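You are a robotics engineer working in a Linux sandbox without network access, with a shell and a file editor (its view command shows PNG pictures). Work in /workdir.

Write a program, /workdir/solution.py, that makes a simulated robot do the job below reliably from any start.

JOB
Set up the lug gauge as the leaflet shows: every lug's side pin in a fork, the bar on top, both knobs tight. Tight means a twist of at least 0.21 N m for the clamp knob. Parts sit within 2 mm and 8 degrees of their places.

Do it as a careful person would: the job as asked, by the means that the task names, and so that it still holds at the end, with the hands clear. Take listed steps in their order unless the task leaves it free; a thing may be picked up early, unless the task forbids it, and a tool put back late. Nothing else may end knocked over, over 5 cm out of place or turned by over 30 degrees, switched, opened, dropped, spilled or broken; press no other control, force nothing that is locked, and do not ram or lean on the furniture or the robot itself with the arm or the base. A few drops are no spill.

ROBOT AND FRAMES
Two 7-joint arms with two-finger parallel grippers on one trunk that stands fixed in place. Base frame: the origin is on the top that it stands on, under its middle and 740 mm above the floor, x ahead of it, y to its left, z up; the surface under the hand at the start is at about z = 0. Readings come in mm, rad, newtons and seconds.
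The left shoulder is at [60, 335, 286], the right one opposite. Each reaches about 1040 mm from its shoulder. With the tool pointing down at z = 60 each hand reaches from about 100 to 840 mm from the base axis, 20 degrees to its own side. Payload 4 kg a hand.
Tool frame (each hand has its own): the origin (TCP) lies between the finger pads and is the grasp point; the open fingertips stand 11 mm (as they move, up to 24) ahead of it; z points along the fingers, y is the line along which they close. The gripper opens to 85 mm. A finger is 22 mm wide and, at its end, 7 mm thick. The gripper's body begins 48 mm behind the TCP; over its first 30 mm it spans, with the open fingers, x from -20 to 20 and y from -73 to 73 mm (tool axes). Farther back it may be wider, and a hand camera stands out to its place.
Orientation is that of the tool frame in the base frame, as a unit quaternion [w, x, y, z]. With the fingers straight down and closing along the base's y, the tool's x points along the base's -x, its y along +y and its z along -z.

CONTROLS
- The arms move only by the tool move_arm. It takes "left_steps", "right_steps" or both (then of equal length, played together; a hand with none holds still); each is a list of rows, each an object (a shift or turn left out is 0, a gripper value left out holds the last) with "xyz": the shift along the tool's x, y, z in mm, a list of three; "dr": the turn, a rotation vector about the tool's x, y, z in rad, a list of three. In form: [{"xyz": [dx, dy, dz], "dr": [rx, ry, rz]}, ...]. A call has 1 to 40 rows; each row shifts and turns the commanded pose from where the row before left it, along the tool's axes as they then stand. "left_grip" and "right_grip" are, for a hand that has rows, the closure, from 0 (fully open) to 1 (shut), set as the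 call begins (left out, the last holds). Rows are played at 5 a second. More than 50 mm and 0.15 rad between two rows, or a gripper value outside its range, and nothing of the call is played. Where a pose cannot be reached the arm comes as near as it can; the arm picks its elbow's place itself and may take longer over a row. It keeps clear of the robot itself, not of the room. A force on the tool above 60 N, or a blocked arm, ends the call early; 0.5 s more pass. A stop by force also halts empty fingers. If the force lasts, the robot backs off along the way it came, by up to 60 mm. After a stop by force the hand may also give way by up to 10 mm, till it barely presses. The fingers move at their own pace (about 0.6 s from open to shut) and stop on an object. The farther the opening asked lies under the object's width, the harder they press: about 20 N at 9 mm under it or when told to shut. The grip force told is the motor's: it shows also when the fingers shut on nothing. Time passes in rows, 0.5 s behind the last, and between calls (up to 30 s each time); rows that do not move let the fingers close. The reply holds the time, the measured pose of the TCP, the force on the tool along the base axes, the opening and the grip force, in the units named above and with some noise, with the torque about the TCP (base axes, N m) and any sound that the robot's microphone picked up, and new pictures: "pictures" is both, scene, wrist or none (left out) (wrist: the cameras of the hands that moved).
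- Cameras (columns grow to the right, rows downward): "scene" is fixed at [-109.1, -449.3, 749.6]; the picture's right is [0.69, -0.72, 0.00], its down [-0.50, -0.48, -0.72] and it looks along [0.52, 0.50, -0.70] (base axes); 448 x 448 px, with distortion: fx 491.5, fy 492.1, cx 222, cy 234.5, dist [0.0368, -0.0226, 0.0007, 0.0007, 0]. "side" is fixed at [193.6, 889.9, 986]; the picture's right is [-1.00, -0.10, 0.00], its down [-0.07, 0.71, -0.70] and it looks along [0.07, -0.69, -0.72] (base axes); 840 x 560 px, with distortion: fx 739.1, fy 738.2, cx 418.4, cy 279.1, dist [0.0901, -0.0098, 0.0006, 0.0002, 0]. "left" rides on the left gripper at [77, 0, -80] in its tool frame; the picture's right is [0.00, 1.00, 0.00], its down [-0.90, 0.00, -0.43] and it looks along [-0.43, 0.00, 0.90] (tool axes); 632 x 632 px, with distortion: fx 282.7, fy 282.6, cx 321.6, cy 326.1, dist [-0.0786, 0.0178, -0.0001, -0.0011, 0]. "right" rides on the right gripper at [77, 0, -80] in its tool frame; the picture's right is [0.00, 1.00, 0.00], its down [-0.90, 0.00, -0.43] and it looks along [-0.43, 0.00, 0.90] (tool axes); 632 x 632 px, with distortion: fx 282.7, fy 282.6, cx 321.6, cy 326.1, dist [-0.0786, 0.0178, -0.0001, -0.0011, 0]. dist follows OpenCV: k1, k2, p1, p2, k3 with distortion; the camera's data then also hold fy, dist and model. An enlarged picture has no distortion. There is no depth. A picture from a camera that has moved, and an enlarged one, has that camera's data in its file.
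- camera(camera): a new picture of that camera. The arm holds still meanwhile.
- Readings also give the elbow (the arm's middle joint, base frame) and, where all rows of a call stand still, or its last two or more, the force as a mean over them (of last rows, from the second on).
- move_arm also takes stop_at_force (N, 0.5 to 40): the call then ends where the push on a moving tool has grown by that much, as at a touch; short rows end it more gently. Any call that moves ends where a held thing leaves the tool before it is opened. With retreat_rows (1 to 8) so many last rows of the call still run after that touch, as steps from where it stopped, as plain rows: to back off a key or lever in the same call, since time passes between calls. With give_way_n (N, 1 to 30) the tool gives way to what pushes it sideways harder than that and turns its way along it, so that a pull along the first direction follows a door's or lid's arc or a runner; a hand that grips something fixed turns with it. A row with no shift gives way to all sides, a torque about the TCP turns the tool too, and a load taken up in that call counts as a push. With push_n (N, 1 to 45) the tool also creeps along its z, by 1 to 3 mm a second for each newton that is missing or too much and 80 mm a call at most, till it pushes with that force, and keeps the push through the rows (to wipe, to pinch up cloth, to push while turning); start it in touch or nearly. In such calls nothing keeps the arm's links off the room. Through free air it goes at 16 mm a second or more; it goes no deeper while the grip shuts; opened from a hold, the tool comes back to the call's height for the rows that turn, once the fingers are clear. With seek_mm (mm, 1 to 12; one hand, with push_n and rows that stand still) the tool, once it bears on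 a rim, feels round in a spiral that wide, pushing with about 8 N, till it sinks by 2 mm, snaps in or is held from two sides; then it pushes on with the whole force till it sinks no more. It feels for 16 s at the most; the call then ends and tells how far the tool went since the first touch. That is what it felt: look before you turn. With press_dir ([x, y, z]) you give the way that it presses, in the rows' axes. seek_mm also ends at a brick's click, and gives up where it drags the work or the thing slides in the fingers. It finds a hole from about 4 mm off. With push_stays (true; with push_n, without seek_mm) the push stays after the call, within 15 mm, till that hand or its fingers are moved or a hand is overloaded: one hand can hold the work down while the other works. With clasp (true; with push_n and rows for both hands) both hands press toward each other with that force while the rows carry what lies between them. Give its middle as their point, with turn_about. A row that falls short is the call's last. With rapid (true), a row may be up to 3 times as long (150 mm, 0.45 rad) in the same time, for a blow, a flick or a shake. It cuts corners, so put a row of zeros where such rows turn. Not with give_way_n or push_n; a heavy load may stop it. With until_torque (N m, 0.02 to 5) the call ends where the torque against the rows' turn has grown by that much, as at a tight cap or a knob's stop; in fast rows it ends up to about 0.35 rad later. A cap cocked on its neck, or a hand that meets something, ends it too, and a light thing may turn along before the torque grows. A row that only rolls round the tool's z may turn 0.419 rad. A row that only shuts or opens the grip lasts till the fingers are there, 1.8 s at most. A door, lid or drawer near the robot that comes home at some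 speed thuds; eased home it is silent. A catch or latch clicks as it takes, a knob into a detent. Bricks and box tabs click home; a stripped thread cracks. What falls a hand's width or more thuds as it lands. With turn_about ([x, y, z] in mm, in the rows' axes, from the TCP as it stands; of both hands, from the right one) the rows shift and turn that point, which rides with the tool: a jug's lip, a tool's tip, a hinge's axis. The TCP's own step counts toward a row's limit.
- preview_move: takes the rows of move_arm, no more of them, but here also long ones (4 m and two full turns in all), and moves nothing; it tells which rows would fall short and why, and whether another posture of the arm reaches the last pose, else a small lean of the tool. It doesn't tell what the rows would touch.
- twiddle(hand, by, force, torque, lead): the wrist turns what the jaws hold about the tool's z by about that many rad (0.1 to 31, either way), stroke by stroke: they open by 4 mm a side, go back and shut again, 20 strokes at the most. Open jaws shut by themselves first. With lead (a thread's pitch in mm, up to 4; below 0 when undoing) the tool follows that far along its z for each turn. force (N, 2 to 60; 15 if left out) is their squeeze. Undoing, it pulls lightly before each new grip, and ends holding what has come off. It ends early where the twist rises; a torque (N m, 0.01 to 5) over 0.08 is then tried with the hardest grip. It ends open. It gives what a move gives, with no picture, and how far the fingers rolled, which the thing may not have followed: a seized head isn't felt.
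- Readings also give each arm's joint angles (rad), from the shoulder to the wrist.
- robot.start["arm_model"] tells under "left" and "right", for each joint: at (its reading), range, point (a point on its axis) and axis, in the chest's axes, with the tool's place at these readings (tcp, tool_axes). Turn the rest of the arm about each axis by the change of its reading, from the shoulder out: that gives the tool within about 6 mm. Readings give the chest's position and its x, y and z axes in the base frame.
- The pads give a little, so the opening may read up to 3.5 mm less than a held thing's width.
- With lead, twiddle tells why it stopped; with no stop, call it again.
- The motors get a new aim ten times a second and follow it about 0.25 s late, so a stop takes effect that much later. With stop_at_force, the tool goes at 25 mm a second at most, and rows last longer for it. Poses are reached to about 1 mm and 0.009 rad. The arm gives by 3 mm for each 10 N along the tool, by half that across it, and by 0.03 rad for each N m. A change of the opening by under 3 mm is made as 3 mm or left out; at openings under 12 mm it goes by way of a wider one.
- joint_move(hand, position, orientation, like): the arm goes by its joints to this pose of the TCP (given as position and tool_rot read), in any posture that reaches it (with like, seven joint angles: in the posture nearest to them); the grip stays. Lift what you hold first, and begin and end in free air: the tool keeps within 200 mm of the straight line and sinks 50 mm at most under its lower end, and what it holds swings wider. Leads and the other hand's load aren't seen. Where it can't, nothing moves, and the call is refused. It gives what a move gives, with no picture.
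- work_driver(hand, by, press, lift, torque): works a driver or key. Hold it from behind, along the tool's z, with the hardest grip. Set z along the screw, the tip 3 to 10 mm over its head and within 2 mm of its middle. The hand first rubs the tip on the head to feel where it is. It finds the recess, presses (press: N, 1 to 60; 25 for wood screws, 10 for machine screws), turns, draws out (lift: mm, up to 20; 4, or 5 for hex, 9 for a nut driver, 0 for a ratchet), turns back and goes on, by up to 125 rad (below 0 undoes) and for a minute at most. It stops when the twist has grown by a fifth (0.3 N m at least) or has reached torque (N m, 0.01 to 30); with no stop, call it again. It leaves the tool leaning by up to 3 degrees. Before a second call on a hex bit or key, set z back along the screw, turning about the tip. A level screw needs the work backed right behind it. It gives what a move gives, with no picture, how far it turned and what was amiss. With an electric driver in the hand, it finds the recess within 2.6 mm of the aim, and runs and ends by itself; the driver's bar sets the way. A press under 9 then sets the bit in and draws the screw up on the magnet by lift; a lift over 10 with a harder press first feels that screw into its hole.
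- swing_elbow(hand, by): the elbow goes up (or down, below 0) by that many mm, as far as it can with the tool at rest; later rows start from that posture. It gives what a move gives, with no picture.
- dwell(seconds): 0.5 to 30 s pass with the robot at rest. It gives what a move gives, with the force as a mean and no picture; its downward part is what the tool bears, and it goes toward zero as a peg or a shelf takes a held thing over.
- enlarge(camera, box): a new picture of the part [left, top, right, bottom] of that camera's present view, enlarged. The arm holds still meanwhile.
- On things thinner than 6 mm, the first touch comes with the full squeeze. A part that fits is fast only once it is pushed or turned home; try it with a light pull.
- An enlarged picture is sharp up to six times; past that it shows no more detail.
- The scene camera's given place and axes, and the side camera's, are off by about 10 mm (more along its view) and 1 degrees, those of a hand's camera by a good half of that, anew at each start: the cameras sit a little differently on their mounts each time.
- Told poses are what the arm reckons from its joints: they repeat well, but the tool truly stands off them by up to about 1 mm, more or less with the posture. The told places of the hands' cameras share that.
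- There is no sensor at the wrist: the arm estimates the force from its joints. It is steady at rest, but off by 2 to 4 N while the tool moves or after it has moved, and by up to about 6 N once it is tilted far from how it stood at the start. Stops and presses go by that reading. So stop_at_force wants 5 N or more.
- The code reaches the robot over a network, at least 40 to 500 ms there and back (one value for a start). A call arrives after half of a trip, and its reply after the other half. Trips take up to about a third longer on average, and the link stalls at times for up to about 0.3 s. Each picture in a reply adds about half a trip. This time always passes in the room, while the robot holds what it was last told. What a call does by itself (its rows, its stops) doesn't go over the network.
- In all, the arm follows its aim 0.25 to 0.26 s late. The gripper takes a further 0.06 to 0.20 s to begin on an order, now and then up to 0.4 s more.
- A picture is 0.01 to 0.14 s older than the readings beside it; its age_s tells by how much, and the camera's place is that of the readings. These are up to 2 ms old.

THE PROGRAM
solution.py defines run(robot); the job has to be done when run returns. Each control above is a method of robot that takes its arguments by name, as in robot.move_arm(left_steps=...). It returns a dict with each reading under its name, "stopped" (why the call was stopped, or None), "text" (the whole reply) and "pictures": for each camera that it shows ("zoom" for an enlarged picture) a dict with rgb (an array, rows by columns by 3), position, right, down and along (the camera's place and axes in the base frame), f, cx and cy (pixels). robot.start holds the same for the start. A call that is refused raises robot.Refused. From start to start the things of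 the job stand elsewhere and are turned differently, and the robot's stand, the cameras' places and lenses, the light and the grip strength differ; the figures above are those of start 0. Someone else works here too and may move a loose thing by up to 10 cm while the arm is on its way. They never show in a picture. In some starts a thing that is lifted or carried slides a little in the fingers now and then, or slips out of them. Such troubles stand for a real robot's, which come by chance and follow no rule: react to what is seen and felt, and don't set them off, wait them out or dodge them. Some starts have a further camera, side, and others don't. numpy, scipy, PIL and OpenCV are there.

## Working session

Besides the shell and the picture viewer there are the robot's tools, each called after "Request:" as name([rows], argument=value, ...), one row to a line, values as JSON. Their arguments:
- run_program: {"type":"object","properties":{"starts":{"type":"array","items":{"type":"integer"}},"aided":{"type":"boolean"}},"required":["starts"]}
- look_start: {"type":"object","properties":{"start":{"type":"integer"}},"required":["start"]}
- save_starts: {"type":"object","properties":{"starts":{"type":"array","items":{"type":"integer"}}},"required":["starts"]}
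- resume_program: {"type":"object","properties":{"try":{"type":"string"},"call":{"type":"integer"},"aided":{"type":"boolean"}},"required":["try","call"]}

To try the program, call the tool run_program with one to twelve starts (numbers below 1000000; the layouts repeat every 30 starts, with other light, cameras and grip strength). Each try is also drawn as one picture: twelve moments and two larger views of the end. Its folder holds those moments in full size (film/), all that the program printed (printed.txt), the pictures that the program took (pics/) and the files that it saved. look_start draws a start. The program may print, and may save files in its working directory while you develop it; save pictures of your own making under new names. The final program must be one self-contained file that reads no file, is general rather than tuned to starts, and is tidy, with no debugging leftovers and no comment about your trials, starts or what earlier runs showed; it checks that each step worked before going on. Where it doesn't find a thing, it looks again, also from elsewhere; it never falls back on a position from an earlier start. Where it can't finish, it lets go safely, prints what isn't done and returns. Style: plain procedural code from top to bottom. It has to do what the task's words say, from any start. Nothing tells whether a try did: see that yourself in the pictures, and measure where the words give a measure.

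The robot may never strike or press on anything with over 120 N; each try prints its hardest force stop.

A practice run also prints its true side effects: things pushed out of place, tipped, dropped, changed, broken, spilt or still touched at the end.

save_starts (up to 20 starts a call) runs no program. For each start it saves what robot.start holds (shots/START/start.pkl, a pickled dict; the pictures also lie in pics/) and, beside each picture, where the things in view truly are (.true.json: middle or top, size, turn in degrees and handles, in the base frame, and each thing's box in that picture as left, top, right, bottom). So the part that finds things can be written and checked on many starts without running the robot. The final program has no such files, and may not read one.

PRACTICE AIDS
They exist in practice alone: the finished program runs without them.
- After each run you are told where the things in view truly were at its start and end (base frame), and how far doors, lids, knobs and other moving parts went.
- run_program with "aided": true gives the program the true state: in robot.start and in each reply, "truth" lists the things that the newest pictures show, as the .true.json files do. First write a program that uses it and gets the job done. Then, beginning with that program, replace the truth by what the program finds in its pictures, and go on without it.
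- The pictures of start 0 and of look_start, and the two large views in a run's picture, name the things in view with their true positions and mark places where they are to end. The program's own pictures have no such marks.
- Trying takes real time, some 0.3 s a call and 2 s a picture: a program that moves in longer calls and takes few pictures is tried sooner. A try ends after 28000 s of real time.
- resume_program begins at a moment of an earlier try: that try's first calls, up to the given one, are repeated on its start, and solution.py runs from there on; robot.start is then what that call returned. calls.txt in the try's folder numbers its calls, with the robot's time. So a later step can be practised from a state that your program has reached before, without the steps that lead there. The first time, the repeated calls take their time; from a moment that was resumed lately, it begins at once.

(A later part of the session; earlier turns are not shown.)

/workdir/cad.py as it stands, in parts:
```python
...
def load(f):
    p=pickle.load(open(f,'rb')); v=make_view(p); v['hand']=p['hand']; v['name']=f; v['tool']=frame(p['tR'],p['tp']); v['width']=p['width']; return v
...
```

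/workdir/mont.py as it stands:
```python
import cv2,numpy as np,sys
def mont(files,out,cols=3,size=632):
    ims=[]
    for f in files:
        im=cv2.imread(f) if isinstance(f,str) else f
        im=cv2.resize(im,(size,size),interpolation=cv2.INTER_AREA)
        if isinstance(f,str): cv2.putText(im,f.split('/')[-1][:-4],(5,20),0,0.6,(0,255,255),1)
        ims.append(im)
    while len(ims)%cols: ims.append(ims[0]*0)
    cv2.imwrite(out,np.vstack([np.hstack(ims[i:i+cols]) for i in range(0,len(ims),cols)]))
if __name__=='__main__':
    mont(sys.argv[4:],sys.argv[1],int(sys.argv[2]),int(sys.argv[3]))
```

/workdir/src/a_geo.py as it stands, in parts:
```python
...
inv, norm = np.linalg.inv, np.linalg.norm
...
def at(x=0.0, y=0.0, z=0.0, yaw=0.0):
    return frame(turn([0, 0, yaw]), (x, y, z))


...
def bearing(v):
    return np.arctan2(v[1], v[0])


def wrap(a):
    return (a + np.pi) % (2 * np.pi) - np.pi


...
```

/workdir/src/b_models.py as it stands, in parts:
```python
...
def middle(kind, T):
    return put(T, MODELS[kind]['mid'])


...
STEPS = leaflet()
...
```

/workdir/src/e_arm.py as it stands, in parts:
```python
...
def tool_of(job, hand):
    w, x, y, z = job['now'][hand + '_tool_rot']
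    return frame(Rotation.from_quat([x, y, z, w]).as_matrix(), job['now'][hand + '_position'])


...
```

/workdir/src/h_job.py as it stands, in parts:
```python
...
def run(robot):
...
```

Request:
run_program(starts=[173,174,175,176,177,178,179,180,181,182,183,184])

```text
start 173: the program ran to its end; ended at 1228 s after 434 calls; force stops 0; side effects: none; picture: runs/058_start173/film.png
truly, at the start (base frame, mm): gauge base middle [373.0, -7.0, 42.0], turned -93.0 degrees; plated lug middle [470.0, 196.0, 18.0], turned -144.0 degrees; plated lug middle [381.0, 185.0, 22.0], turned -106.0 degrees; plated lug middle [321.0, 179.0, 22.0], turned 61.0 degrees; nest block middle [225.0, 237.0, 20.0], turned -173.0 degrees; plated lug middle [449.0, -214.0, 20.0], turned -16.0 degrees; plated lug middle [345.0, -181.0, 22.0], turned 23.0 degrees; plated lug middle [290.0, -208.0, 22.0], turned -177.0 degrees; nest block middle [263.0, -32.0, 20.0], turned 70.0 degrees; gauge bar middle [460.0, -11.0, 23.0], turned -93.0 degrees; clamp knob middle [372.0, 306.0, 18.0], turned -23.0 degrees; clamp knob middle [443.0, -262.0, 18.0], turned 150.0 degrees; gauge leaflet middle [620.0, -20.0, 133.0], turned -90.0 degrees; gauge kit board middle [348.0, -5.0, 9.0], turned -93.0 degrees
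truly, at the end (base frame, mm): gauge base middle [373.0, -7.0, 42.0], turned -93.0 degrees; plated lug middle [374.0, 16.0, 46.0], turned 177.0 degrees; plated lug middle [375.0, 49.0, 46.0], turned 177.0 degrees; plated lug middle [377.0, 81.0, 46.0], turned 177.0 degrees; nest block middle [373.0, 49.0, 36.0], turned -93.0 degrees; plated lug middle [369.0, -94.0, 46.0], turned 178.0 degrees; plated lug middle [370.0, -61.0, 46.0], turned 177.0 degrees; plated lug middle [372.0, -28.0, 46.0], turned 178.0 degrees; nest block middle [367.0, -61.0, 36.0], turned -93.0 degrees; gauge bar middle [382.0, -7.0, 55.0], turned -93.0 degrees; clamp knob middle [375.0, -135.0, 67.0], turned -157.0 degrees; clamp knob middle [388.0, 121.0, 67.0], turned 37.0 degrees; yellow cloth middle [369.0, -552.0, 18.0], its own corners [[302.0, -486.0, 1.0], [266.0, -571.0, 21.0], [469.0, -581.0, 3.0], [404.0, -450.0, 1.0]], 34% lying open; white tray middle [605.0, 530.0, 15.0], turned -90.0 degrees
Setback: stopped in row 24 (right hand): the held thing left the tool; the commanded pose is now the measured one
The gauge is set up and both knobs are tight.

start 174: the program ran to its end; ended at 1237 s after 441 calls; force stops 0; side effects: none; picture: runs/058_start174/film.png
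truly, at the start (base frame, mm): gauge base middle [335.0, 30.0, 42.0], turned -90.0 degrees; plated lug middle [374.0, 251.0, 22.0], turned -170.0 degrees; plated lug middle [260.0, 253.0, 22.0], turned 95.0 degrees; plated lug middle [259.0, 187.0, 18.0], turned 161.0 degrees; nest block middle [139.0, 143.0, 16.0], turned 140.0 degrees; plated lug middle [257.0, -129.0, 18.0], turned -94.0 degrees; plated lug middle [306.0, -182.0, 22.0], turned -5.0 degrees; plated lug middle [262.0, -175.0, 22.0], turned -174.0 degrees; nest block middle [196.0, -39.0, 20.0], turned -72.0 degrees; gauge bar middle [422.0, 30.0, 23.0], turned -90.0 degrees; clamp knob middle [432.0, 282.0, 18.0], turned 42.0 degrees; clamp knob middle [350.0, -282.0, 18.0], turned -117.0 degrees; gauge leaflet middle [570.0, -1.0, 133.0], turned -89.0 degrees; gauge kit board middle [310.0, 30.0, 9.0], turned -90.0 degrees; white tray middle [555.0, 580.0, 15.0], turned -90.0 degrees
truly, at the end (base frame, mm): gauge base middle [335.0, 30.0, 42.0], turned -90.0 degrees; plated lug middle [335.0, 84.0, 46.0], turned -179.0 degrees; plated lug middle [335.0, 117.0, 46.0], turned 179.0 degrees; plated lug middle [336.0, 51.0, 46.0], turned 179.0 degrees; nest block middle [332.0, 84.0, 36.0], turned -90.0 degrees; plated lug middle [336.0, -58.0, 46.0], turned -179.0 degrees; plated lug middle [335.0, -25.0, 46.0], turned -179.0 degrees; plated lug middle [335.0, 8.0, 46.0], turned -179.0 degrees; nest block middle [333.0, -25.0, 36.0], turned -90.0 degrees; gauge bar middle [344.0, 30.0, 55.0], turned -90.0 degrees; clamp knob middle [344.0, 158.0, 67.0], turned -9.0 degrees; clamp knob middle [344.0, -98.0, 67.0], turned -172.0 degrees; yellow cloth middle [319.0, -502.0, 18.0], its own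 corners [[252.0, -436.0, 1.0], [216.0, -521.0, 21.0], [419.0, -531.0, 3.0], [354.0, -400.0, 1.0]], 34% lying open; white tray middle [555.0, 580.0, 15.0], turned -90.0 degrees
Setback: stopped in row 10 (right hand): the held thing left the tool; the commanded pose is now the measured one
The gauge is set up and both knobs are tight.

start 175: the program ran to its end; ended at 969 s after 421 calls; force stops 0; side effects: none; picture: runs/058_start175/film.png
truly, at the start (base frame, mm): gauge base middle [335.0, 30.0, 42.0], turned -90.0 degrees; plated lug middle [260.0, 52.0, 18.0], turned 115.0 degrees; plated lug middle [267.0, 176.0, 18.0], turned -160.0 degrees; plated lug middle [262.0, 235.0, 22.0], turned 174.0 degrees; nest block middle [162.0, 143.0, 18.0], turned -80.0 degrees; plated lug middle [359.0, -171.0, 22.0], turned -82.0 degrees; plated lug middle [293.0, -194.0, 22.0], turned -146.0 degrees; plated lug middle [438.0, -156.0, 18.0], turned -111.0 degrees; nest block middle [190.0, -147.0, 20.0], turned -78.0 degrees; gauge bar middle [422.0, 30.0, 23.0], turned -90.0 degrees; clamp knob middle [358.0, 330.0, 18.0], turned -146.0 degrees; clamp knob middle [407.0, -296.0, 18.0], turned -89.0 degrees; gauge leaflet middle [573.0, 48.0, 133.0], turned -90.0 degrees; gauge kit board middle [310.0, 30.0, 9.0], turned -90.0 degrees
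truly, at the end (base frame, mm): gauge base middle [335.0, 30.0, 42.0], turned -90.0 degrees; plated lug middle [336.0, 52.0, 46.0], turned 180.0 degrees; plated lug middle [335.0, 118.0, 46.0], turned -180.0 degrees; plated lug middle [336.0, 85.0, 46.0], turned -180.0 degrees; nest block middle [333.0, 85.0, 36.0], turned -90.0 degrees; plated lug middle [336.0, -26.0, 46.0], turned 180.0 degrees; plated lug middle [335.0, -58.0, 46.0], turned 180.0 degrees; plated lug middle [335.0, 7.0, 46.0], turned -180.0 degrees; nest block middle [333.0, -25.0, 36.0], turned -90.0 degrees; gauge bar middle [344.0, 30.0, 55.0], turned -90.0 degrees; clamp knob middle [344.0, -98.0, 67.0], turned 109.0 degrees; clamp knob middle [344.0, 158.0, 67.0], turned -75.0 degrees; yellow cloth middle [319.0, -502.0, 18.0], its own corners [[252.0, -436.0, 1.0], [216.0, -521.0, 21.0], [420.0, -531.0, 3.0], [354.0, -400.0, 1.0]], 34% lying open; white tray middle [555.0, 580.0, 15.0], turned -90.0 degrees
Setback: the part is not between the fingers
The gauge is set up and both knobs are tight.

start 176: the program ran to its end; ended at 973 s after 360 calls; force stops 0; side effects: none; picture: runs/058_start176/film.png
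truly, at the start (base frame, mm): gauge base middle [387.0, -8.0, 42.0], turned -90.0 degrees; plated lug middle [480.0, 192.0, 18.0], turned -73.0 degrees; plated lug middle [401.0, 181.0, 22.0], turned 44.0 degrees; plated lug middle [306.0, 174.0, 22.0], turned -107.0 degrees; nest block middle [253.0, 98.0, 20.0], turned 17.0 degrees; plated lug middle [425.0, -210.0, 22.0], turned -52.0 degrees; plated lug middle [482.0, -216.0, 18.0], turned -152.0 degrees; plated lug middle [367.0, -217.0, 22.0], turned -27.0 degrees; nest block middle [250.0, -34.0, 20.0], turned -38.0 degrees; gauge bar middle [474.0, -8.0, 23.0], turned -90.0 degrees; clamp knob middle [460.0, 261.0, 18.0], turned -102.0 degrees; clamp knob middle [404.0, -323.0, 18.0], turned -141.0 degrees; gauge leaflet middle [621.0, -77.0, 133.0], turned -89.0 degrees; gauge kit board middle [362.0, -8.0, 9.0], turned -90.0 degrees; yellow cloth middle [369.0, -552.0, 18.0], its own corners [[302.0, -486.0, 1.0], [266.0, -571.0, 21.0], [469.0, -581.0, 3.0], [404.0, -450.0, 1.0]], 34% lying open
truly, at the end (base frame, mm): gauge base middle [387.0, -8.0, 42.0], turned -90.0 degrees; plated lug middle [388.0, 47.0, 46.0], turned 180.0 degrees; plated lug middle [387.0, 80.0, 46.0], turned -179.0 degrees; plated lug middle [388.0, 14.0, 46.0], turned 180.0 degrees; nest block middle [385.0, 47.0, 36.0], turned -90.0 degrees; plated lug middle [388.0, -30.0, 46.0], turned -179.0 degrees; plated lug middle [388.0, -63.0, 46.0], turned 180.0 degrees; plated lug middle [388.0, -96.0, 46.0], turned -179.0 degrees; nest block middle [385.0, -63.0, 36.0], turned -90.0 degrees; gauge bar middle [397.0, -8.0, 55.0], turned -90.0 degrees; clamp knob middle [397.0, -136.0, 67.0], turned -168.0 degrees; clamp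 knob middle [396.0, 120.0, 67.0], turned -140.0 degrees; yellow cloth middle [369.0, -552.0, 18.0], its own corners [[302.0, -486.0, 1.0], [266.0, -571.0, 21.0], [469.0, -581.0, 3.0], [404.0, -450.0, 1.0]], 34% lying open; white tray middle [605.0, 530.0, 15.0], turned -90.0 degrees
The gauge is set up and both knobs are tight.

start 177: the program ran to its end; ended at 1004 s after 392 calls; force stops 0; side effects: none; picture: runs/058_start177/film.png
truly, at the start (base frame, mm): gauge base middle [382.0, -29.0, 42.0], turned -91.0 degrees; plated lug middle [298.0, 45.0, 18.0], turned -126.0 degrees; plated lug middle [482.0, 163.0, 18.0], turned -162.0 degrees; plated lug middle [386.0, 188.0, 22.0], turned 156.0 degrees; nest block middle [200.0, 129.0, 17.0], turned 118.0 degrees; plated lug middle [429.0, -235.0, 22.0], turned -167.0 degrees; plated lug middle [364.0, -233.0, 22.0], turned 159.0 degrees; plated lug middle [303.0, -249.0, 22.0], turned 154.0 degrees; nest block middle [232.0, -160.0, 20.0], turned 33.0 degrees; gauge bar middle [469.0, -31.0, 23.0], turned -91.0 degrees; clamp knob middle [310.0, 259.0, 18.0], turned -127.0 degrees; clamp knob middle [321.0, -344.0, 18.0], turned -35.0 degrees; gauge leaflet middle [622.0, -3.0, 133.0], turned -89.0 degrees; gauge kit board middle [357.0, -28.0, 9.0], turned -91.0 degrees; yellow cloth middle [369.0, -552.0, 18.0], its own corners [[302.0, -486.0, 1.0], [266.0, -571.0, 21.0], [469.0, -581.0, 3.0], [404.0, -450.0, 1.0]], 34% lying open
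truly, at the end (base frame, mm): gauge base middle [382.0, -29.0, 42.0], turned -91.0 degrees; plated lug middle [384.0, 58.0, 46.0], turned 178.0 degrees; plated lug middle [383.0, -7.0, 46.0], turned 179.0 degrees; plated lug middle [383.0, 25.0, 46.0], turned 179.0 degrees; nest block middle [381.0, 26.0, 36.0], turned -91.0 degrees; plated lug middle [381.0, -51.0, 46.0], turned 178.0 degrees; plated lug middle [381.0, -83.0, 46.0], turned 179.0 degrees; plated lug middle [380.0, -116.0, 46.0], turned 178.0 degrees; nest block middle [378.0, -84.0, 36.0], turned -92.0 degrees; gauge bar middle [391.0, -29.0, 55.0], turned -91.0 degrees; clamp knob middle [394.0, 99.0, 68.0], turned -143.0 degrees; clamp knob middle [388.0, -157.0, 67.0], turned -54.0 degrees; yellow cloth middle [369.0, -552.0, 18.0], its own corners [[302.0, -486.0, 1.0], [266.0, -571.0, 21.0], [469.0, -581.0, 3.0], [404.0, -450.0, 1.0]], 34% lying open; white tray middle [605.0, 530.0, 15.0], turned -90.0 degrees
The gauge is set up and both knobs are tight.

start 178: the program ran to its end; ended at 1016 s after 420 calls; force stops 0; side effects: none; picture: runs/058_start178/film.png
truly, at the start (base frame, mm): gauge base middle [338.0, 44.0, 42.0], turned -90.0 degrees; plated lug middle [390.0, 248.0, 22.0], turned 166.0 degrees; plated lug middle [326.0, 249.0, 22.0], turned -160.0 degrees; plated lug middle [273.0, 200.0, 18.0], turned -106.0 degrees; nest block middle [200.0, 190.0, 20.0], turned -81.0 degrees; plated lug middle [388.0, -161.0, 22.0], turned -166.0 degrees; plated lug middle [439.0, -169.0, 18.0], turned -67.0 degrees; plated lug middle [277.0, -128.0, 18.0], turned 170.0 degrees; nest block middle [202.0, -117.0, 20.0], turned 92.0 degrees; gauge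 bar middle [425.0, 44.0, 23.0], turned -90.0 degrees; clamp knob middle [376.0, 302.0, 18.0], turned 107.0 degrees; clamp knob middle [421.0, -254.0, 18.0], turned 116.0 degrees; gauge leaflet middle [578.0, 5.0, 133.0], turned -90.0 degrees; gauge kit board middle [313.0, 44.0, 9.0], turned -90.0 degrees
truly, at the end (base frame, mm): gauge base middle [338.0, 44.0, 42.0], turned -90.0 degrees; plated lug middle [339.0, 99.0, 46.0], turned 179.0 degrees; plated lug middle [339.0, 132.0, 46.0], turned 180.0 degrees; plated lug middle [338.0, 66.0, 46.0], turned 179.0 degrees; nest block middle [336.0, 99.0, 36.0], turned -90.0 degrees; plated lug middle [338.0, 22.0, 46.0], turned 180.0 degrees; plated lug middle [338.0, -11.0, 46.0], turned 179.0 degrees; plated lug middle [338.0, -44.0, 46.0], turned 180.0 degrees; nest block middle [335.0, -11.0, 36.0], turned -90.0 degrees; gauge bar middle [347.0, 44.0, 55.0], turned -90.0 degrees; clamp knob middle [346.0, -84.0, 67.0], turned -22.0 degrees; clamp knob middle [348.0, 172.0, 67.0], turned -6.0 degrees; yellow cloth middle [319.0, -502.0, 18.0], its own corners [[252.0, -436.0, 1.0], [216.0, -521.0, 21.0], [419.0, -531.0, 3.0], [354.0, -400.0, 1.0]], 34% lying open; white tray middle [555.0, 580.0, 15.0], turned -90.0 degrees
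Setback: the part is no longer where it was
Setback: the part is not between the fingers
The gauge is set up and both knobs are tight.

start 179: the program ran to its end; ended at 1146 s after 487 calls; force stops 0; side effects: none; picture: runs/058_start179/film.png
truly, at the start (base frame, mm): gauge base middle [313.0, 23.0, 42.0], turned 87.0 degrees; plated lug middle [431.0, 212.0, 18.0], turned 100.0 degrees; plated lug middle [350.0, 227.0, 22.0], turned 137.0 degrees; plated lug middle [274.0, 205.0, 20.0], turned 116.0 degrees; nest block middle [167.0, 208.0, 18.0], turned 116.0 degrees; plated lug middle [353.0, -172.0, 22.0], turned -160.0 degrees; plated lug middle [435.0, -145.0, 18.0], turned 98.0 degrees; plated lug middle [271.0, -178.0, 22.0], turned -53.0 degrees; nest block middle [232.0, -36.0, 20.0], turned -90.0 degrees; gauge bar middle [427.0, 38.0, 23.0], turned -90.0 degrees; clamp knob middle [354.0, 292.0, 18.0], turned 54.0 degrees; clamp knob middle [381.0, -242.0, 18.0], turned 167.0 degrees; gauge leaflet middle [577.0, 52.0, 133.0], turned -91.0 degrees; gauge kit board middle [315.0, 38.0, 9.0], turned -90.0 degrees; white tray middle [555.0, 580.0, 15.0], turned -90.0 degrees
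truly, at the end (base frame, mm): gauge base middle [313.0, 23.0, 42.0], turned 87.0 degrees; plated lug middle [309.0, -31.0, 46.0], turned -4.0 degrees; plated lug middle [308.0, -64.0, 46.0], turned -3.0 degrees; plated lug middle [311.0, 2.0, 46.0], turned -3.0 degrees; nest block middle [312.0, -31.0, 36.0], turned 87.0 degrees; plated lug middle [317.0, 110.0, 46.0], turned -3.0 degrees; plated lug middle [314.0, 45.0, 46.0], turned -2.0 degrees; plated lug middle [316.0, 77.0, 46.0], turned -3.0 degrees; nest block middle [318.0, 78.0, 36.0], turned 87.0 degrees; gauge bar middle [303.0, 24.0, 55.0], turned -93.0 degrees; clamp knob middle [311.0, 152.0, 67.0], turned 177.0 degrees; clamp knob middle [296.0, -104.0, 67.0], turned 113.0 degrees; yellow cloth middle [319.0, -502.0, 18.0], its own corners [[252.0, -436.0, 1.0], [216.0, -521.0, 21.0], [419.0, -531.0, 3.0], [354.0, -400.0, 1.0]], 34% lying open; white tray middle [555.0, 580.0, 15.0], turned -90.0 degrees
Setback: stopped in row 2 (right hand): the held thing left the tool; the commanded pose is now the measured one
Setback: stopped in row 11 (left hand): the held thing left the tool; the commanded pose is now the measured one
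The gauge is set up and both knobs are tight.

start 180: the program ran to its end; ended at 1025 s after 390 calls; force stops 0; side effects: none; picture: runs/058_start180/film.png
truly, at the start (base frame, mm): gauge base middle [335.0, -20.0, 42.0], turned -90.0 degrees; plated lug middle [247.0, 92.0, 18.0], turned -46.0 degrees; plated lug middle [257.0, 142.0, 18.0], turned 98.0 degrees; plated lug middle [390.0, 203.0, 22.0], turned 88.0 degrees; nest block middle [139.0, 101.0, 16.0], turned 140.0 degrees; plated lug middle [372.0, -206.0, 22.0], turned 137.0 degrees; plated lug middle [322.0, -225.0, 22.0], turned 160.0 degrees; plated lug middle [262.0, -225.0, 22.0], turned -174.0 degrees; nest block middle [213.0, -143.0, 20.0], turned -23.0 degrees; gauge bar middle [422.0, -20.0, 23.0], turned -90.0 degrees; clamp knob middle [279.0, 326.0, 8.0], turned 0.0 degrees; clamp knob middle [429.0, -274.0, 18.0], turned -16.0 degrees; gauge leaflet middle [569.0, -20.0, 133.0], turned -90.0 degrees; gauge kit board middle [310.0, -20.0, 9.0], turned -90.0 degrees
truly, at the end (base frame, mm): gauge base middle [335.0, -20.0, 42.0], turned -90.0 degrees; plated lug middle [335.0, 36.0, 46.0], turned 180.0 degrees; plated lug middle [335.0, 69.0, 46.0], turned -180.0 degrees; plated lug middle [335.0, 2.0, 46.0], turned -180.0 degrees; nest block middle [332.0, 35.0, 36.0], turned -90.0 degrees; plated lug middle [335.0, -108.0, 46.0], turned -179.0 degrees; plated lug middle [335.0, -75.0, 46.0], turned -180.0 degrees; plated lug middle [335.0, -42.0, 46.0], turned -180.0 degrees; nest block middle [332.0, -75.0, 36.0], turned -90.0 degrees; gauge bar middle [344.0, -20.0, 55.0], turned -90.0 degrees; clamp knob middle [344.0, -148.0, 67.0], turned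 48.0 degrees; clamp knob middle [344.0, 108.0, 67.0], turned 11.0 degrees; yellow cloth middle [319.0, -552.0, 18.0], its own corners [[252.0, -486.0, 1.0], [216.0, -571.0, 21.0], [419.0, -581.0, 3.0], [354.0, -450.0, 1.0]], 34% lying open; white tray middle [555.0, 530.0, 15.0], turned -90.0 degrees
The gauge is set up and both knobs are tight.

start 181: the program ran to its end; ended at 888 s after 360 calls; force stops 0; side effects: none; picture: runs/058_start181/film.png
truly, at the start (base frame, mm): gauge base middle [361.0, 8.0, 42.0], turned -85.0 degrees; plated lug middle [402.0, 187.0, 22.0], turned -113.0 degrees; plated lug middle [448.0, 200.0, 18.0], turned 65.0 degrees; plated lug middle [332.0, 191.0, 22.0], turned -164.0 degrees; nest block middle [224.0, 111.0, 20.0], turned 88.0 degrees; plated lug middle [471.0, -176.0, 18.0], turned -86.0 degrees; plated lug middle [366.0, -197.0, 22.0], turned 165.0 degrees; plated lug middle [306.0, -203.0, 22.0], turned -169.0 degrees; nest block middle [253.0, -125.0, 20.0], turned -16.0 degrees; gauge bar middle [447.0, 16.0, 23.0], turned -85.0 degrees; clamp knob middle [288.0, 274.0, 18.0], turned -108.0 degrees; clamp knob middle [428.0, -330.0, 9.0], turned 54.0 degrees; gauge kit board middle [336.0, 5.0, 9.0], turned -85.0 degrees; gauge leaflet middle [620.0, 48.0, 133.0], turned -90.0 degrees
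truly, at the end (base frame, mm): gauge base middle [361.0, 8.0, 42.0], turned -85.0 degrees; plated lug middle [355.0, 62.0, 46.0], turned -175.0 degrees; plated lug middle [352.0, 95.0, 46.0], turned -175.0 degrees; plated lug middle [358.0, 29.0, 46.0], turned -175.0 degrees; nest block middle [353.0, 62.0, 36.0], turned -85.0 degrees; plated lug middle [363.0, -14.0, 46.0], turned -174.0 degrees; plated lug middle [366.0, -47.0, 46.0], turned -175.0 degrees; plated lug middle [368.0, -80.0, 46.0], turned -174.0 degrees; nest block middle [363.0, -48.0, 36.0], turned -85.0 degrees; gauge bar middle [370.0, 8.0, 55.0], turned -85.0 degrees; clamp knob middle [381.0, -119.0, 67.0], turned 105.0 degrees; clamp knob middle [358.0, 136.0, 67.0], turned 107.0 degrees; yellow cloth middle [369.0, -552.0, 18.0], its own corners [[302.0, -486.0, 1.0], [266.0, -571.0, 21.0], [470.0, -581.0, 3.0], [404.0, -450.0, 1.0]], 34% lying open; white tray middle [605.0, 530.0, 15.0], turned -90.0 degrees
The gauge is set up and both knobs are tight.

start 182: the program ran to its end; ended at 975 s after 381 calls; force stops 0; side effects: none; picture: runs/058_start182/film.png
truly, at the start (base frame, mm): gauge base middle [385.0, 130.0, 42.0], turned -90.0 degrees; plated lug middle [474.0, 323.0, 18.0], turned 90.0 degrees; plated lug middle [425.0, 318.0, 22.0], turned 105.0 degrees; plated lug middle [312.0, 335.0, 22.0], turned 174.0 degrees; nest block middle [279.0, 238.0, 20.0], turned 88.0 degrees; plated lug middle [319.0, -15.0, 18.0], turned -146.0 degrees; plated lug middle [372.0, -75.0, 22.0], turned 160.0 degrees; plated lug middle [292.0, -78.0, 22.0], turned 103.0 degrees; nest block middle [231.0, -22.0, 20.0], turned -93.0 degrees; gauge bar middle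 [472.0, 130.0, 23.0], turned -90.0 degrees; clamp knob middle [439.0, 446.0, 18.0], turned 89.0 degrees; clamp knob middle [367.0, -224.0, 8.0], turned -96.0 degrees; gauge leaflet middle [614.0, 33.0, 133.0], turned -90.0 degrees; gauge kit board middle [360.0, 130.0, 9.0], turned -90.0 degrees; white tray middle [605.0, 680.0, 15.0], turned -90.0 degrees
truly, at the end (base frame, mm): gauge base middle [385.0, 130.0, 42.0], turned -90.0 degrees; plated lug middle [385.0, 152.0, 46.0], turned 179.0 degrees; plated lug middle [386.0, 217.0, 46.0], turned 179.0 degrees; plated lug middle [386.0, 185.0, 46.0], turned 179.0 degrees; nest block middle [383.0, 185.0, 36.0], turned -90.0 degrees; plated lug middle [386.0, 42.0, 46.0], turned 179.0 degrees; plated lug middle [386.0, 108.0, 46.0], turned -179.0 degrees; plated lug middle [386.0, 75.0, 46.0], turned -180.0 degrees; nest block middle [383.0, 75.0, 36.0], turned -90.0 degrees; gauge bar middle [395.0, 130.0, 55.0], turned -90.0 degrees; clamp knob middle [394.0, 258.0, 67.0], turned -18.0 degrees; clamp knob middle [394.0, 2.0, 67.0], turned 107.0 degrees; yellow cloth middle [369.0, -402.0, 18.0], its own corners [[302.0, -336.0, 1.0], [266.0, -421.0, 21.0], [469.0, -431.0, 3.0], [404.0, -300.0, 1.0]], 34% lying open; white tray middle [605.0, 680.0, 15.0], turned -90.0 degrees
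The gauge is set up and both knobs are tight.

start 183: the program ran to its end; ended at 886 s after 363 calls; force stops 0; side effects: none; picture: runs/058_start183/film.png
truly, at the start (base frame, mm): gauge base middle [383.0, -3.0, 42.0], turned -92.0 degrees; plated lug middle [443.0, 171.0, 22.0], turned -23.0 degrees; plated lug middle [315.0, 162.0, 18.0], turned -175.0 degrees; plated lug middle [389.0, 198.0, 22.0], turned 174.0 degrees; nest block middle [278.0, 75.0, 20.0], turned -92.0 degrees; plated lug middle [428.0, -209.0, 22.0], turned -168.0 degrees; plated lug middle [363.0, -207.0, 22.0], turned 158.0 degrees; plated lug middle [308.0, -178.0, 22.0], turned 0.0 degrees; nest block middle [273.0, -74.0, 20.0], turned -92.0 degrees; gauge bar middle [470.0, -6.0, 23.0], turned -92.0 degrees; clamp knob middle [347.0, 345.0, 8.0], turned -104.0 degrees; clamp knob middle [307.0, -270.0, 18.0], turned -83.0 degrees; gauge leaflet middle [620.0, -20.0, 133.0], turned -90.0 degrees; gauge kit board middle [358.0, -2.0, 9.0], turned -92.0 degrees
truly, at the end (base frame, mm): gauge base middle [383.0, -3.0, 42.0], turned -92.0 degrees; plated lug middle [386.0, 52.0, 46.0], turned 178.0 degrees; plated lug middle [387.0, 85.0, 46.0], turned 177.0 degrees; plated lug middle [385.0, 19.0, 46.0], turned 177.0 degrees; nest block middle [383.0, 52.0, 36.0], turned -92.0 degrees; plated lug middle [383.0, -24.0, 46.0], turned 180.0 degrees; plated lug middle [382.0, -57.0, 46.0], turned 179.0 degrees; plated lug middle [381.0, -90.0, 46.0], turned 179.0 degrees; nest block middle [379.0, -57.0, 36.0], turned -92.0 degrees; gauge bar middle [392.0, -3.0, 55.0], turned -92.0 degrees; clamp knob middle [388.0, -131.0, 67.0], turned -151.0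 degrees; clamp knob middle [396.0, 125.0, 67.0], turned 124.0 degrees; yellow cloth middle [369.0, -552.0, 18.0], its own corners [[302.0, -486.0, 1.0], [266.0, -571.0, 21.0], [469.0, -581.0, 3.0], [404.0, -450.0, 1.0]], 34% lying open; white tray middle [605.0, 530.0, 15.0], turned -90.0 degrees
The gauge is set up and both knobs are tight.

start 184: the program ran to its end; ended at 1095 s after 413 calls; force stops 0; side effects: none; picture: runs/058_start184/film.png
truly, at the start (base frame, mm): gauge base middle [320.0, -10.0, 42.0], turned -92.0 degrees; plated lug middle [363.0, 167.0, 22.0], turned 17.0 degrees; plated lug middle [251.0, 146.0, 18.0], turned 166.0 degrees; plated lug middle [254.0, 197.0, 22.0], turned 172.0 degrees; nest block middle [163.0, 163.0, 20.0], turned -168.0 degrees; plated lug middle [380.0, -216.0, 22.0], turned -31.0 degrees; plated lug middle [289.0, -231.0, 22.0], turned 171.0 degrees; plated lug middle [240.0, -212.0, 22.0], turned -176.0 degrees; nest block middle [199.0, -81.0, 20.0], turned 132.0 degrees; gauge bar middle [407.0, -13.0, 23.0], turned -92.0 degrees; clamp knob middle [387.0, 294.0, 18.0], turned 111.0 degrees; clamp knob middle [305.0, -323.0, 18.0], turned -87.0 degrees; gauge leaflet middle [570.0, -20.0, 133.0], turned -90.0 degrees; gauge kit board middle [295.0, -9.0, 9.0], turned -92.0 degrees
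truly, at the end (base frame, mm): gauge base middle [320.0, -10.0, 42.0], turned -92.0 degrees; plated lug middle [323.0, 45.0, 46.0], turned 178.0 degrees; plated lug middle [325.0, 78.0, 46.0], turned 178.0 degrees; plated lug middle [322.0, 12.0, 46.0], turned 178.0 degrees; nest block middle [320.0, 45.0, 36.0], turned -92.0 degrees; plated lug middle [319.0, -65.0, 46.0], turned 178.0 degrees; plated lug middle [318.0, -98.0, 46.0], turned 178.0 degrees; plated lug middle [320.0, -32.0, 46.0], turned 179.0 degrees; nest block middle [316.0, -65.0, 36.0], turned -92.0 degrees; gauge bar middle [330.0, -10.0, 55.0], turned -92.0 degrees; clamp knob middle [334.0, 117.0, 67.0], turned 45.0 degrees; clamp knob middle [325.0, -139.0, 67.0], turned -106.0 degrees; yellow cloth middle [319.0, -552.0, 18.0], its own corners [[252.0, -486.0, 1.0], [216.0, -571.0, 21.0], [420.0, -581.0, 3.0], [354.0, -450.0, 1.0]], 34% lying open; white tray middle [555.0, 530.0, 15.0], turned -90.0 degrees
Setback: stopped in row 4 (right hand): the held thing left the tool; the commanded pose is now the measured one
The gauge is set up and both knobs are tight.
```

```bash
cd /workdir && cmp solution.py final_v2.py && echo same && ls runs/058_start179 && for s in $(seq 173 184); do echo "== $s: $(grep -c twiddle runs/058_start$s/calls.txt) twiddles"; cut -c1-110 runs/058_start$s/printed.txt; done; grep twiddle runs/058_start179/calls.txt | tail -5 | cut -c1-260
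```

```text
same
calls.txt
film
film.png
pics
printed.txt
solution.py
== 173: 17 twiddles
Setback: stopped in row 24 (right hand): the held thing left the tool; the commanded pose is now the measured 
The gauge is set up and both knobs are tight.
== 174: 16 twiddles
Setback: stopped in row 10 (right hand): the held thing left the tool; the commanded pose is now the measured 
The gauge is set up and both knobs are tight.
== 175: 14 twiddles
Setback: the part is not between the fingers
The gauge is set up and both knobs are tight.
== 176: 11 twiddles
The gauge is set up and both knobs are tight.
== 177: 14 twiddles
The gauge is set up and both knobs are tight.
== 178: 10 twiddles
Setback: the part is no longer where it was
Setback: the part is not between the fingers
The gauge is set up and both knobs are tight.
== 179: 16 twiddles
Setback: stopped in row 2 (right hand): the held thing left the tool; the commanded pose is now the measured o
Setback: stopped in row 11 (left hand): the held thing left the tool; the commanded pose is now the measured o
The gauge is set up and both knobs are tight.
== 180: 14 twiddles
The gauge is set up and both knobs are tight.
== 181: 11 twiddles
The gauge is set up and both knobs are tight.
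== 182: 12 twiddles
The gauge is set up and both knobs are tight.
== 183: 11 twiddles
The gauge is set up and both knobs are tight.
== 184: 12 twiddles
Setback: stopped in row 4 (right hand): the held thing left the tool; the commanded pose is now the measured o
The gauge is set up and both knobs are tight.
458 1036.5 s twiddle
464 1057.4 s twiddle
469 1093.3 s twiddle
474 1111.6 s twiddle
479 1132.2 s twiddle
```

View /workdir/runs/058_start179/film.png

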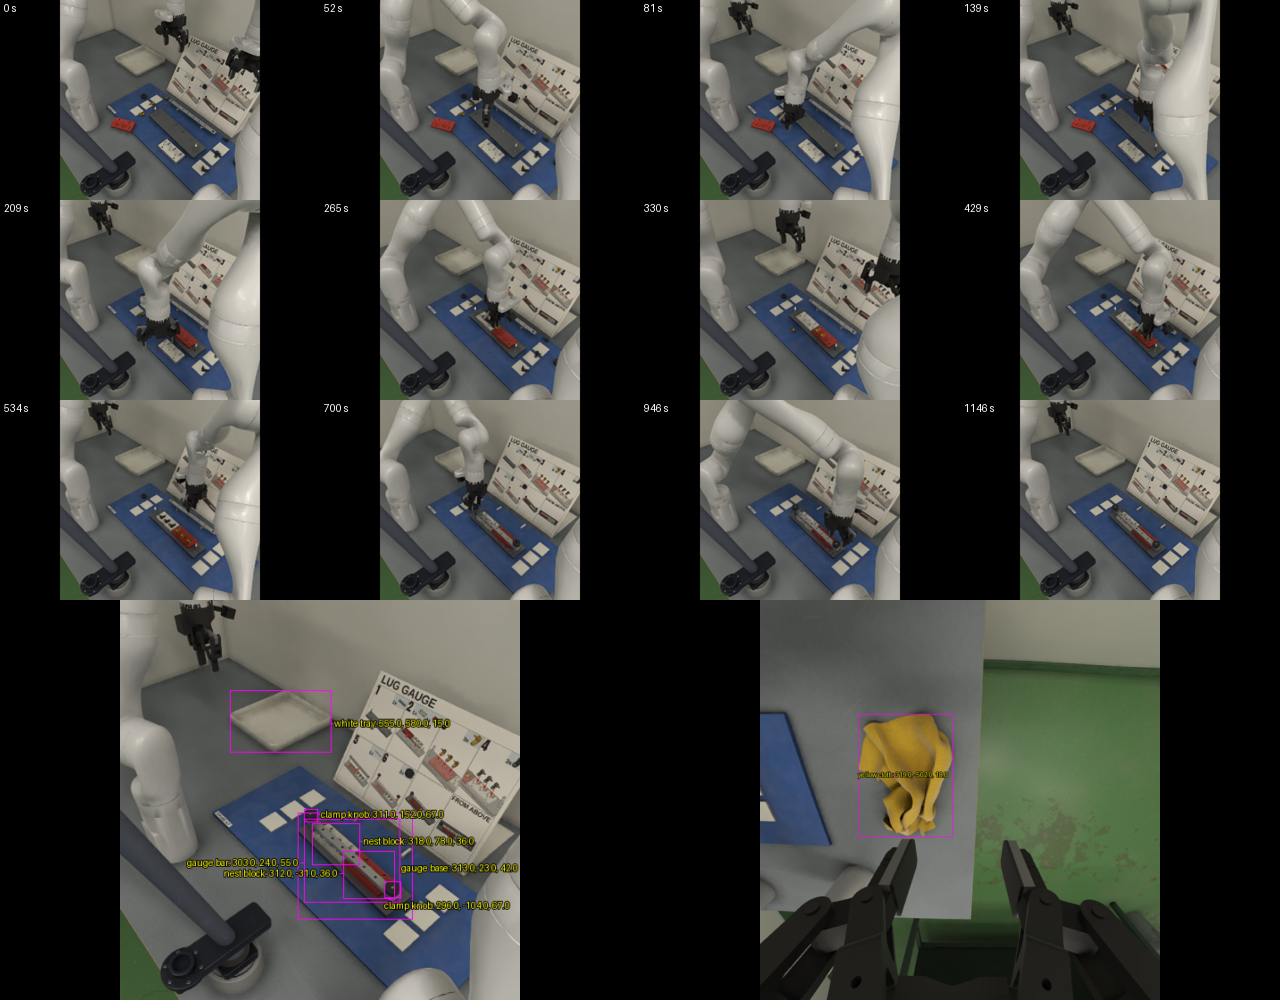

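```bash
cd /workdir && cat > t23.py <<'E'
exec(open('/workdir/dev.py').read())
# base; 3 gold; red; 3 black; white; bar; 2 knobs  (x, y, yaw) as told at the end of each try
D={173:"373 -7 -93;374 16 177;375 49 177;377 81 177;373 49 -93;369 -94 178;370 -61 177;372 -28 178;367 -61 -93;382 -7 -93;375 -135 0;388 121 0",
174:"335 30 -90;335 84 -179;335 117 179;336 51 179;332 84 -90;336 -58 -179;335 -25 -179;335 8 -179;333 -25 -90;344 30 -90;344 158 0;344 -98 0",
175:"335 30 -90;336 52 180;335 118 180;336 85 180;333 85 -90;336 -26 180;335 -58 180;335 7 180;333 -25 -90;344 30 -90;344 -98 0;344 158 0",
176:"387 -8 -90;388 47 180;387 80 -179;388 14 180;385 47 -90;388 -30 -179;388 -63 180;388 -96 -179;385 -63 -90;397 -8 -90;397 -136 0;396 120 0",
177:"382 -29 -91;384 58 178;383 -7 179;383 25 179;381 26 -91;381 -51 178;381 -83 179;380 -116 178;378 -84 -92;391 -29 -91;394 99 0;388 -157 0",
178:"338 44 -90;339 99 179;339 132 180;338 66 179;336 99 -90;338 22 180;338 -11 179;338 -44 180;335 -11 -90;347 44 -90;346 -84 0;348 172 0",
179:"313 23 87;309 -31 -4;308 -64 -3;311 2 -3;312 -31 87;317 110 -3;314 45 -2;316 77 -3;318 78 87;303 24 -93;311 152 0;296 -104 0",
180:"335 -20 -90;335 36 180;335 69 180;335 2 180;332 35 -90;335 -108 -179;335 -75 180;335 -42 180;332 -75 -90;344 -20 -90;344 -148 0;344 108 0",
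181:"361 8 -85;355 62 -175;352 95 -175;358 29 -175;353 62 -85;363 -14 -174;366 -47 -175;368 -80 -174;363 -48 -85;370 8 -85;381 -119 0;358 136 0",
182:"385 130 -90;385 152 179;386 217 179;386 185 179;383 185 -90;386 42 179;386 108 -179;386 75 180;383 75 -90;395 130 -90;394 258 0;394 2 0",
183:"383 -3 -92;386 52 178;387 85 177;385 19 177;383 52 -92;383 -24 180;382 -57 179;381 -90 179;379 -57 -92;392 -3 -92;388 -131 0;396 125 0",
184:"320 -10 -92;323 45 178;325 78 178;322 12 178;320 45 -92;319 -65 178;318 -98 178;320 -32 179;316 -65 -92;330 -10 -92;334 117 0;325 -139 0"}
K=['gold']*3+['red']+['black']*3+['white','bar','knob','knob']
for s,t in D.items():
    r=np.array([[float(v) for v in p.split()] for p in t.split(';')]); B=at(*r[0,:2],26,np.radians(r[0,2])); e=[]; a=[]; used=set()
    for k,p in zip(K,r[1:]):
        d,i=min((norm(middle(k,B@S)[:2]-p[:2]),i) for i,(kk,S) in enumerate(STEPS) if kk==k); used.add(i); e.append(d)
        w=np.radians(p[2])-bearing((B@STEPS[i][1])[:,0])
        if k!='knob': a.append(abs(np.degrees(wrap(2*w)/2 if k=='bar' else wrap(w))))
    print(s,'seats',len(used),'worst mm',round(max(e),1),K[int(np.argmax(e))],'worst deg',round(max(a),1))
E
python t23.py
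python mont.py m1.jpg 4 420 $(for s in $(seq 173 184); do ls runs/058_start$s/pics/*zoom.png | sort -V | tail -1; done)
for s in 175 178; do echo == $s; ls runs/058_start$s/pics/*.png | wc -l; awk '{printf "%s", ($4=="move_arm"?"m":$4=="enlarge"?"E":$4=="preview_move"?"p":$4=="twiddle"?"T":"o")} END{print ""}' runs/058_start$s/calls.txt; done; ls runs/058_start175/pics | head -5
```

```text
173 seats 11 worst mm 1.5 gold worst deg 1.0
174 seats 11 worst mm 1.3 gold worst deg 1.0
175 seats 11 worst mm 1.5 black worst deg 0.0
176 seats 11 worst mm 1.0 gold worst deg 1.0
177 seats 11 worst mm 1.0 black worst deg 1.0
178 seats 11 worst mm 1.0 gold worst deg 1.0
179 seats 11 worst mm 1.4 gold worst deg 1.0
180 seats 11 worst mm 1.2 gold worst deg 1.0
181 seats 11 worst mm 1.4 gold worst deg 1.0
182 seats 11 worst mm 1.3 gold worst deg 1.0
183 seats 11 worst mm 1.3 black worst deg 2.0
184 seats 11 worst mm 1.9 gold worst deg 1.0
== 175
116
mEEomEEmEEmEEmopmEmEpmEmEopmEmmmmmEmEmmmmmmEpmEmEopmEmmmmmEmEmmmmEpmEmEpmEmmmmmEmEmmmmmEpmEmEmopmEmmmmmEmEmmmmEpmEmEpmEmmmmmommEEmEEmEEmopmEmEpmEmEpmEmmmmmEmEmmmmEpmEmEmpmEmmmmmEmEmmmmmEopmEmEpmEmmmmmEmEmmmmEpmEmEpmEmmmmmEmEmmmmEpmEmEmEEEmEEEpmEmmmmmEmEmmmmmEmEmmmommEmpmEmEpmEmmmmmEmEmmmmmEmpmEmEpmEmmmmmEmEmmmmomEomEmmmmTommEmmmTommEmmmTomEmmTommEmmmmTmEmmTomEmmTomEmmmmTomEmmTomEmmmTmEmmTomEmmmmmTomEmmTomEmmTmEomEmEmm
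== 178
124
mEEoomEEmEEmEEmopmEmEopmEmEmopmEmmmmmEmEmmmmEpmEmEpmEmmmmmEmEmmmmmEopmEmEopmEmmmmmEmEmmmmEmopmEmEpmEmmmmEEmEEmEEmopmEmEopmEmEpmEmmmmmEmEmmmmmEopmEmEpmEmmmmmEmEmmmmEopmEmEpmEmmmmmEmEmmmmEpmEmEpmEmmmmmEmEmmmmEpmEmEpmEmmmmmmmmmmomEEmEEmEEmpmEmEmEpmEmEpmEmmmmmEmEmmmmEpmEmEmEEEmEEEpmEmmmmmEmEmmmEmEmmmEmpmEmEpmEmmmmmEmEmmmmmEmpmEmEpmEmmmmmEmEmmmmomEomEmmTommEmmmTommEmmmmTommEmmmmTomEmmTmEmmTomEmmTmEmmTomEmmmTmEmmmTmEmEmEmm
000_left.json
000_left.png
000_right.json
000_right.png
000_scene.json
```

View /workdir/m1.jpg

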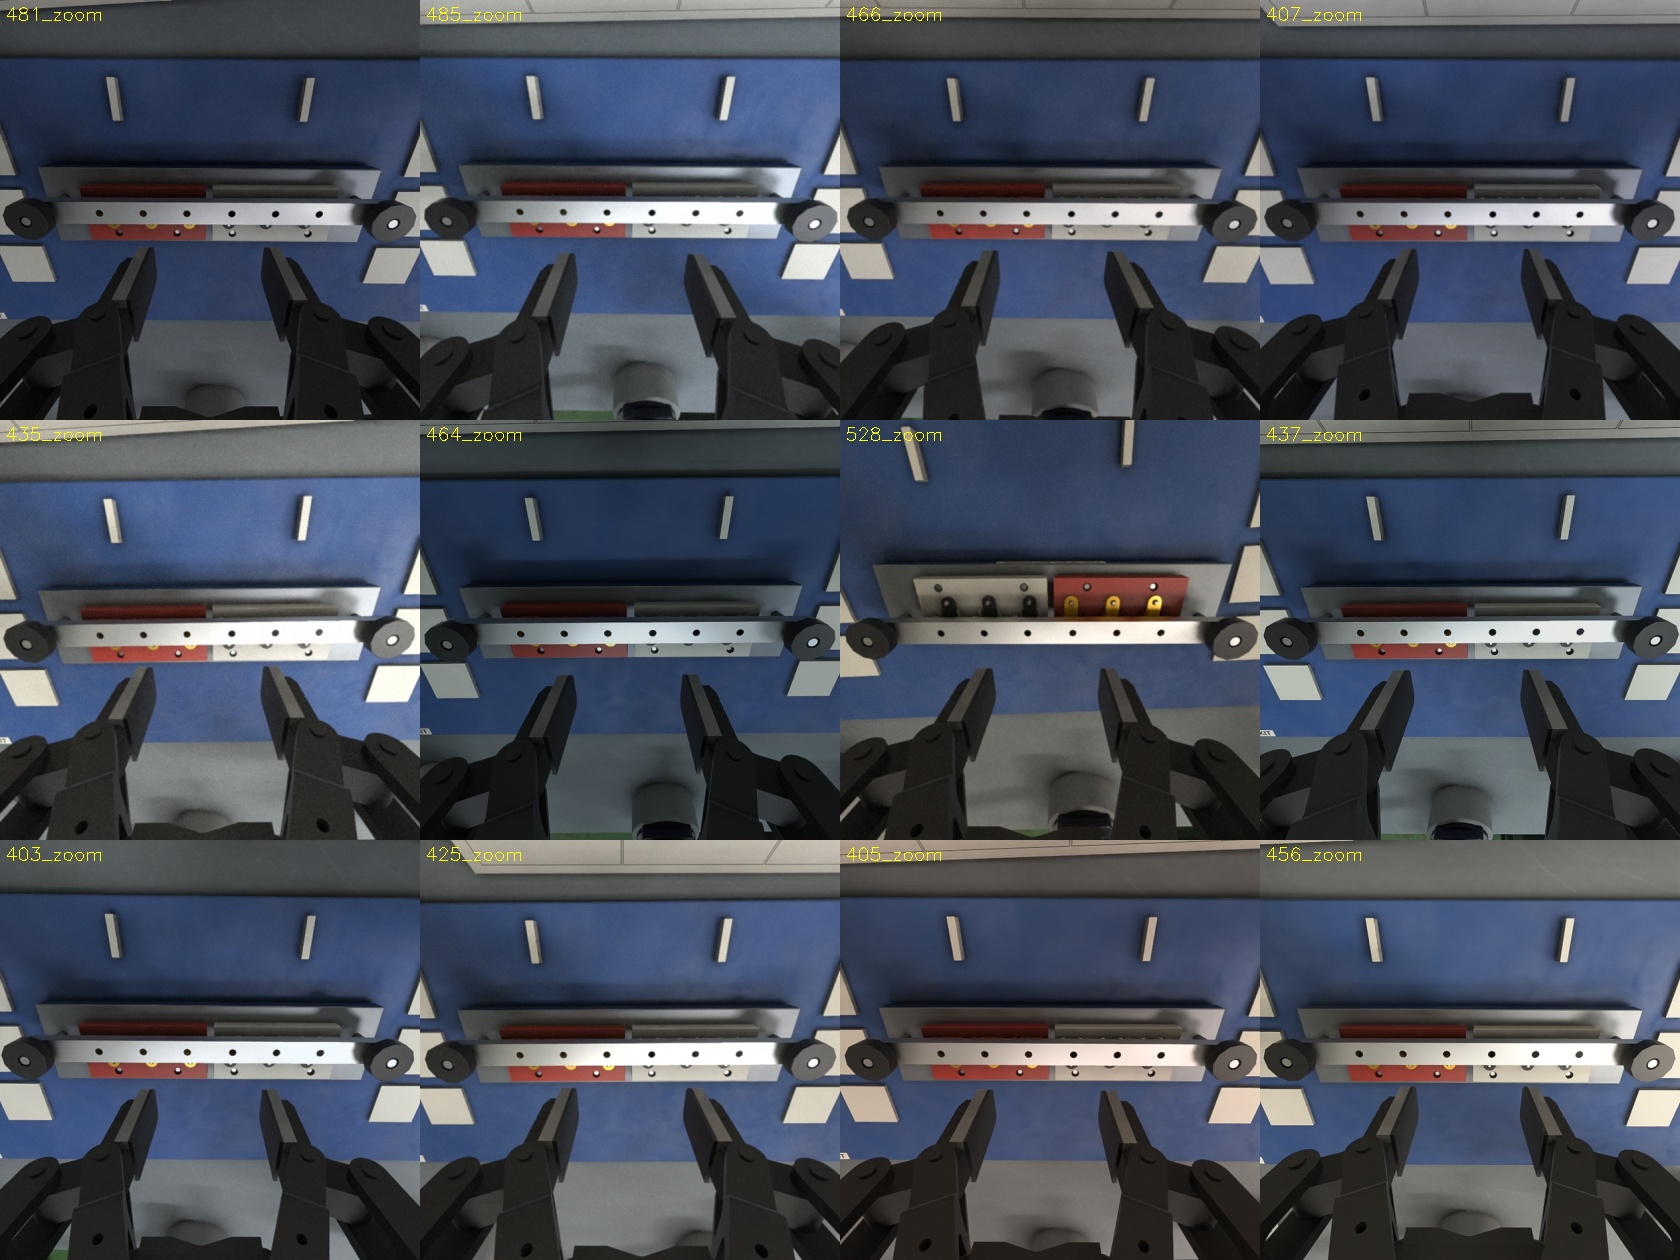

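```bash
cd /workdir && python - <<'E'
import glob,re,json,subprocess
fs=[]
for s,pat in ((175,'pmEmmmmmommEE'),(178,'pmEmmmmmmmmmmom')):
    c=''.join({'move_arm':'m','enlarge':'E','preview_move':'p','twiddle':'T'}.get(l.split()[3],'o') for l in open(f'runs/058_start{s}/calls.txt'))
    n=c[:c.index(pat)+3].count('E')-1
    z=sorted(glob.glob(f'runs/058_start{s}/pics/*zoom.png'),key=lambda f:int(f.split('/')[-1].split('_')[0]))
    for k in (0,9,11,13):
        fs.append(z[n+k]); print(s,k,z[n+k],[round(v) for v in json.load(open(z[n+k][:-3]+'json'))['position']])
subprocess.run(['python','mont.py','m1.jpg','4','380']+fs)
E
```

```text
175 0 runs/058_start175/pics/141_zoom.png [249, 247, 162]
175 9 runs/058_start175/pics/171_zoom.png [188, 190, 211]
175 11 runs/058_start175/pics/176_zoom.png [265, 179, 164]
175 13 runs/058_start175/pics/185_zoom.png [343, 187, 159]
178 0 runs/058_start178/pics/246_zoom.png [272, -199, 160]
178 9 runs/058_start178/pics/276_zoom.png [425, -41, 208]
178 11 runs/058_start178/pics/282_zoom.png [220, -70, 210]
178 13 runs/058_start178/pics/291_zoom.png [346, -115, 168]
```

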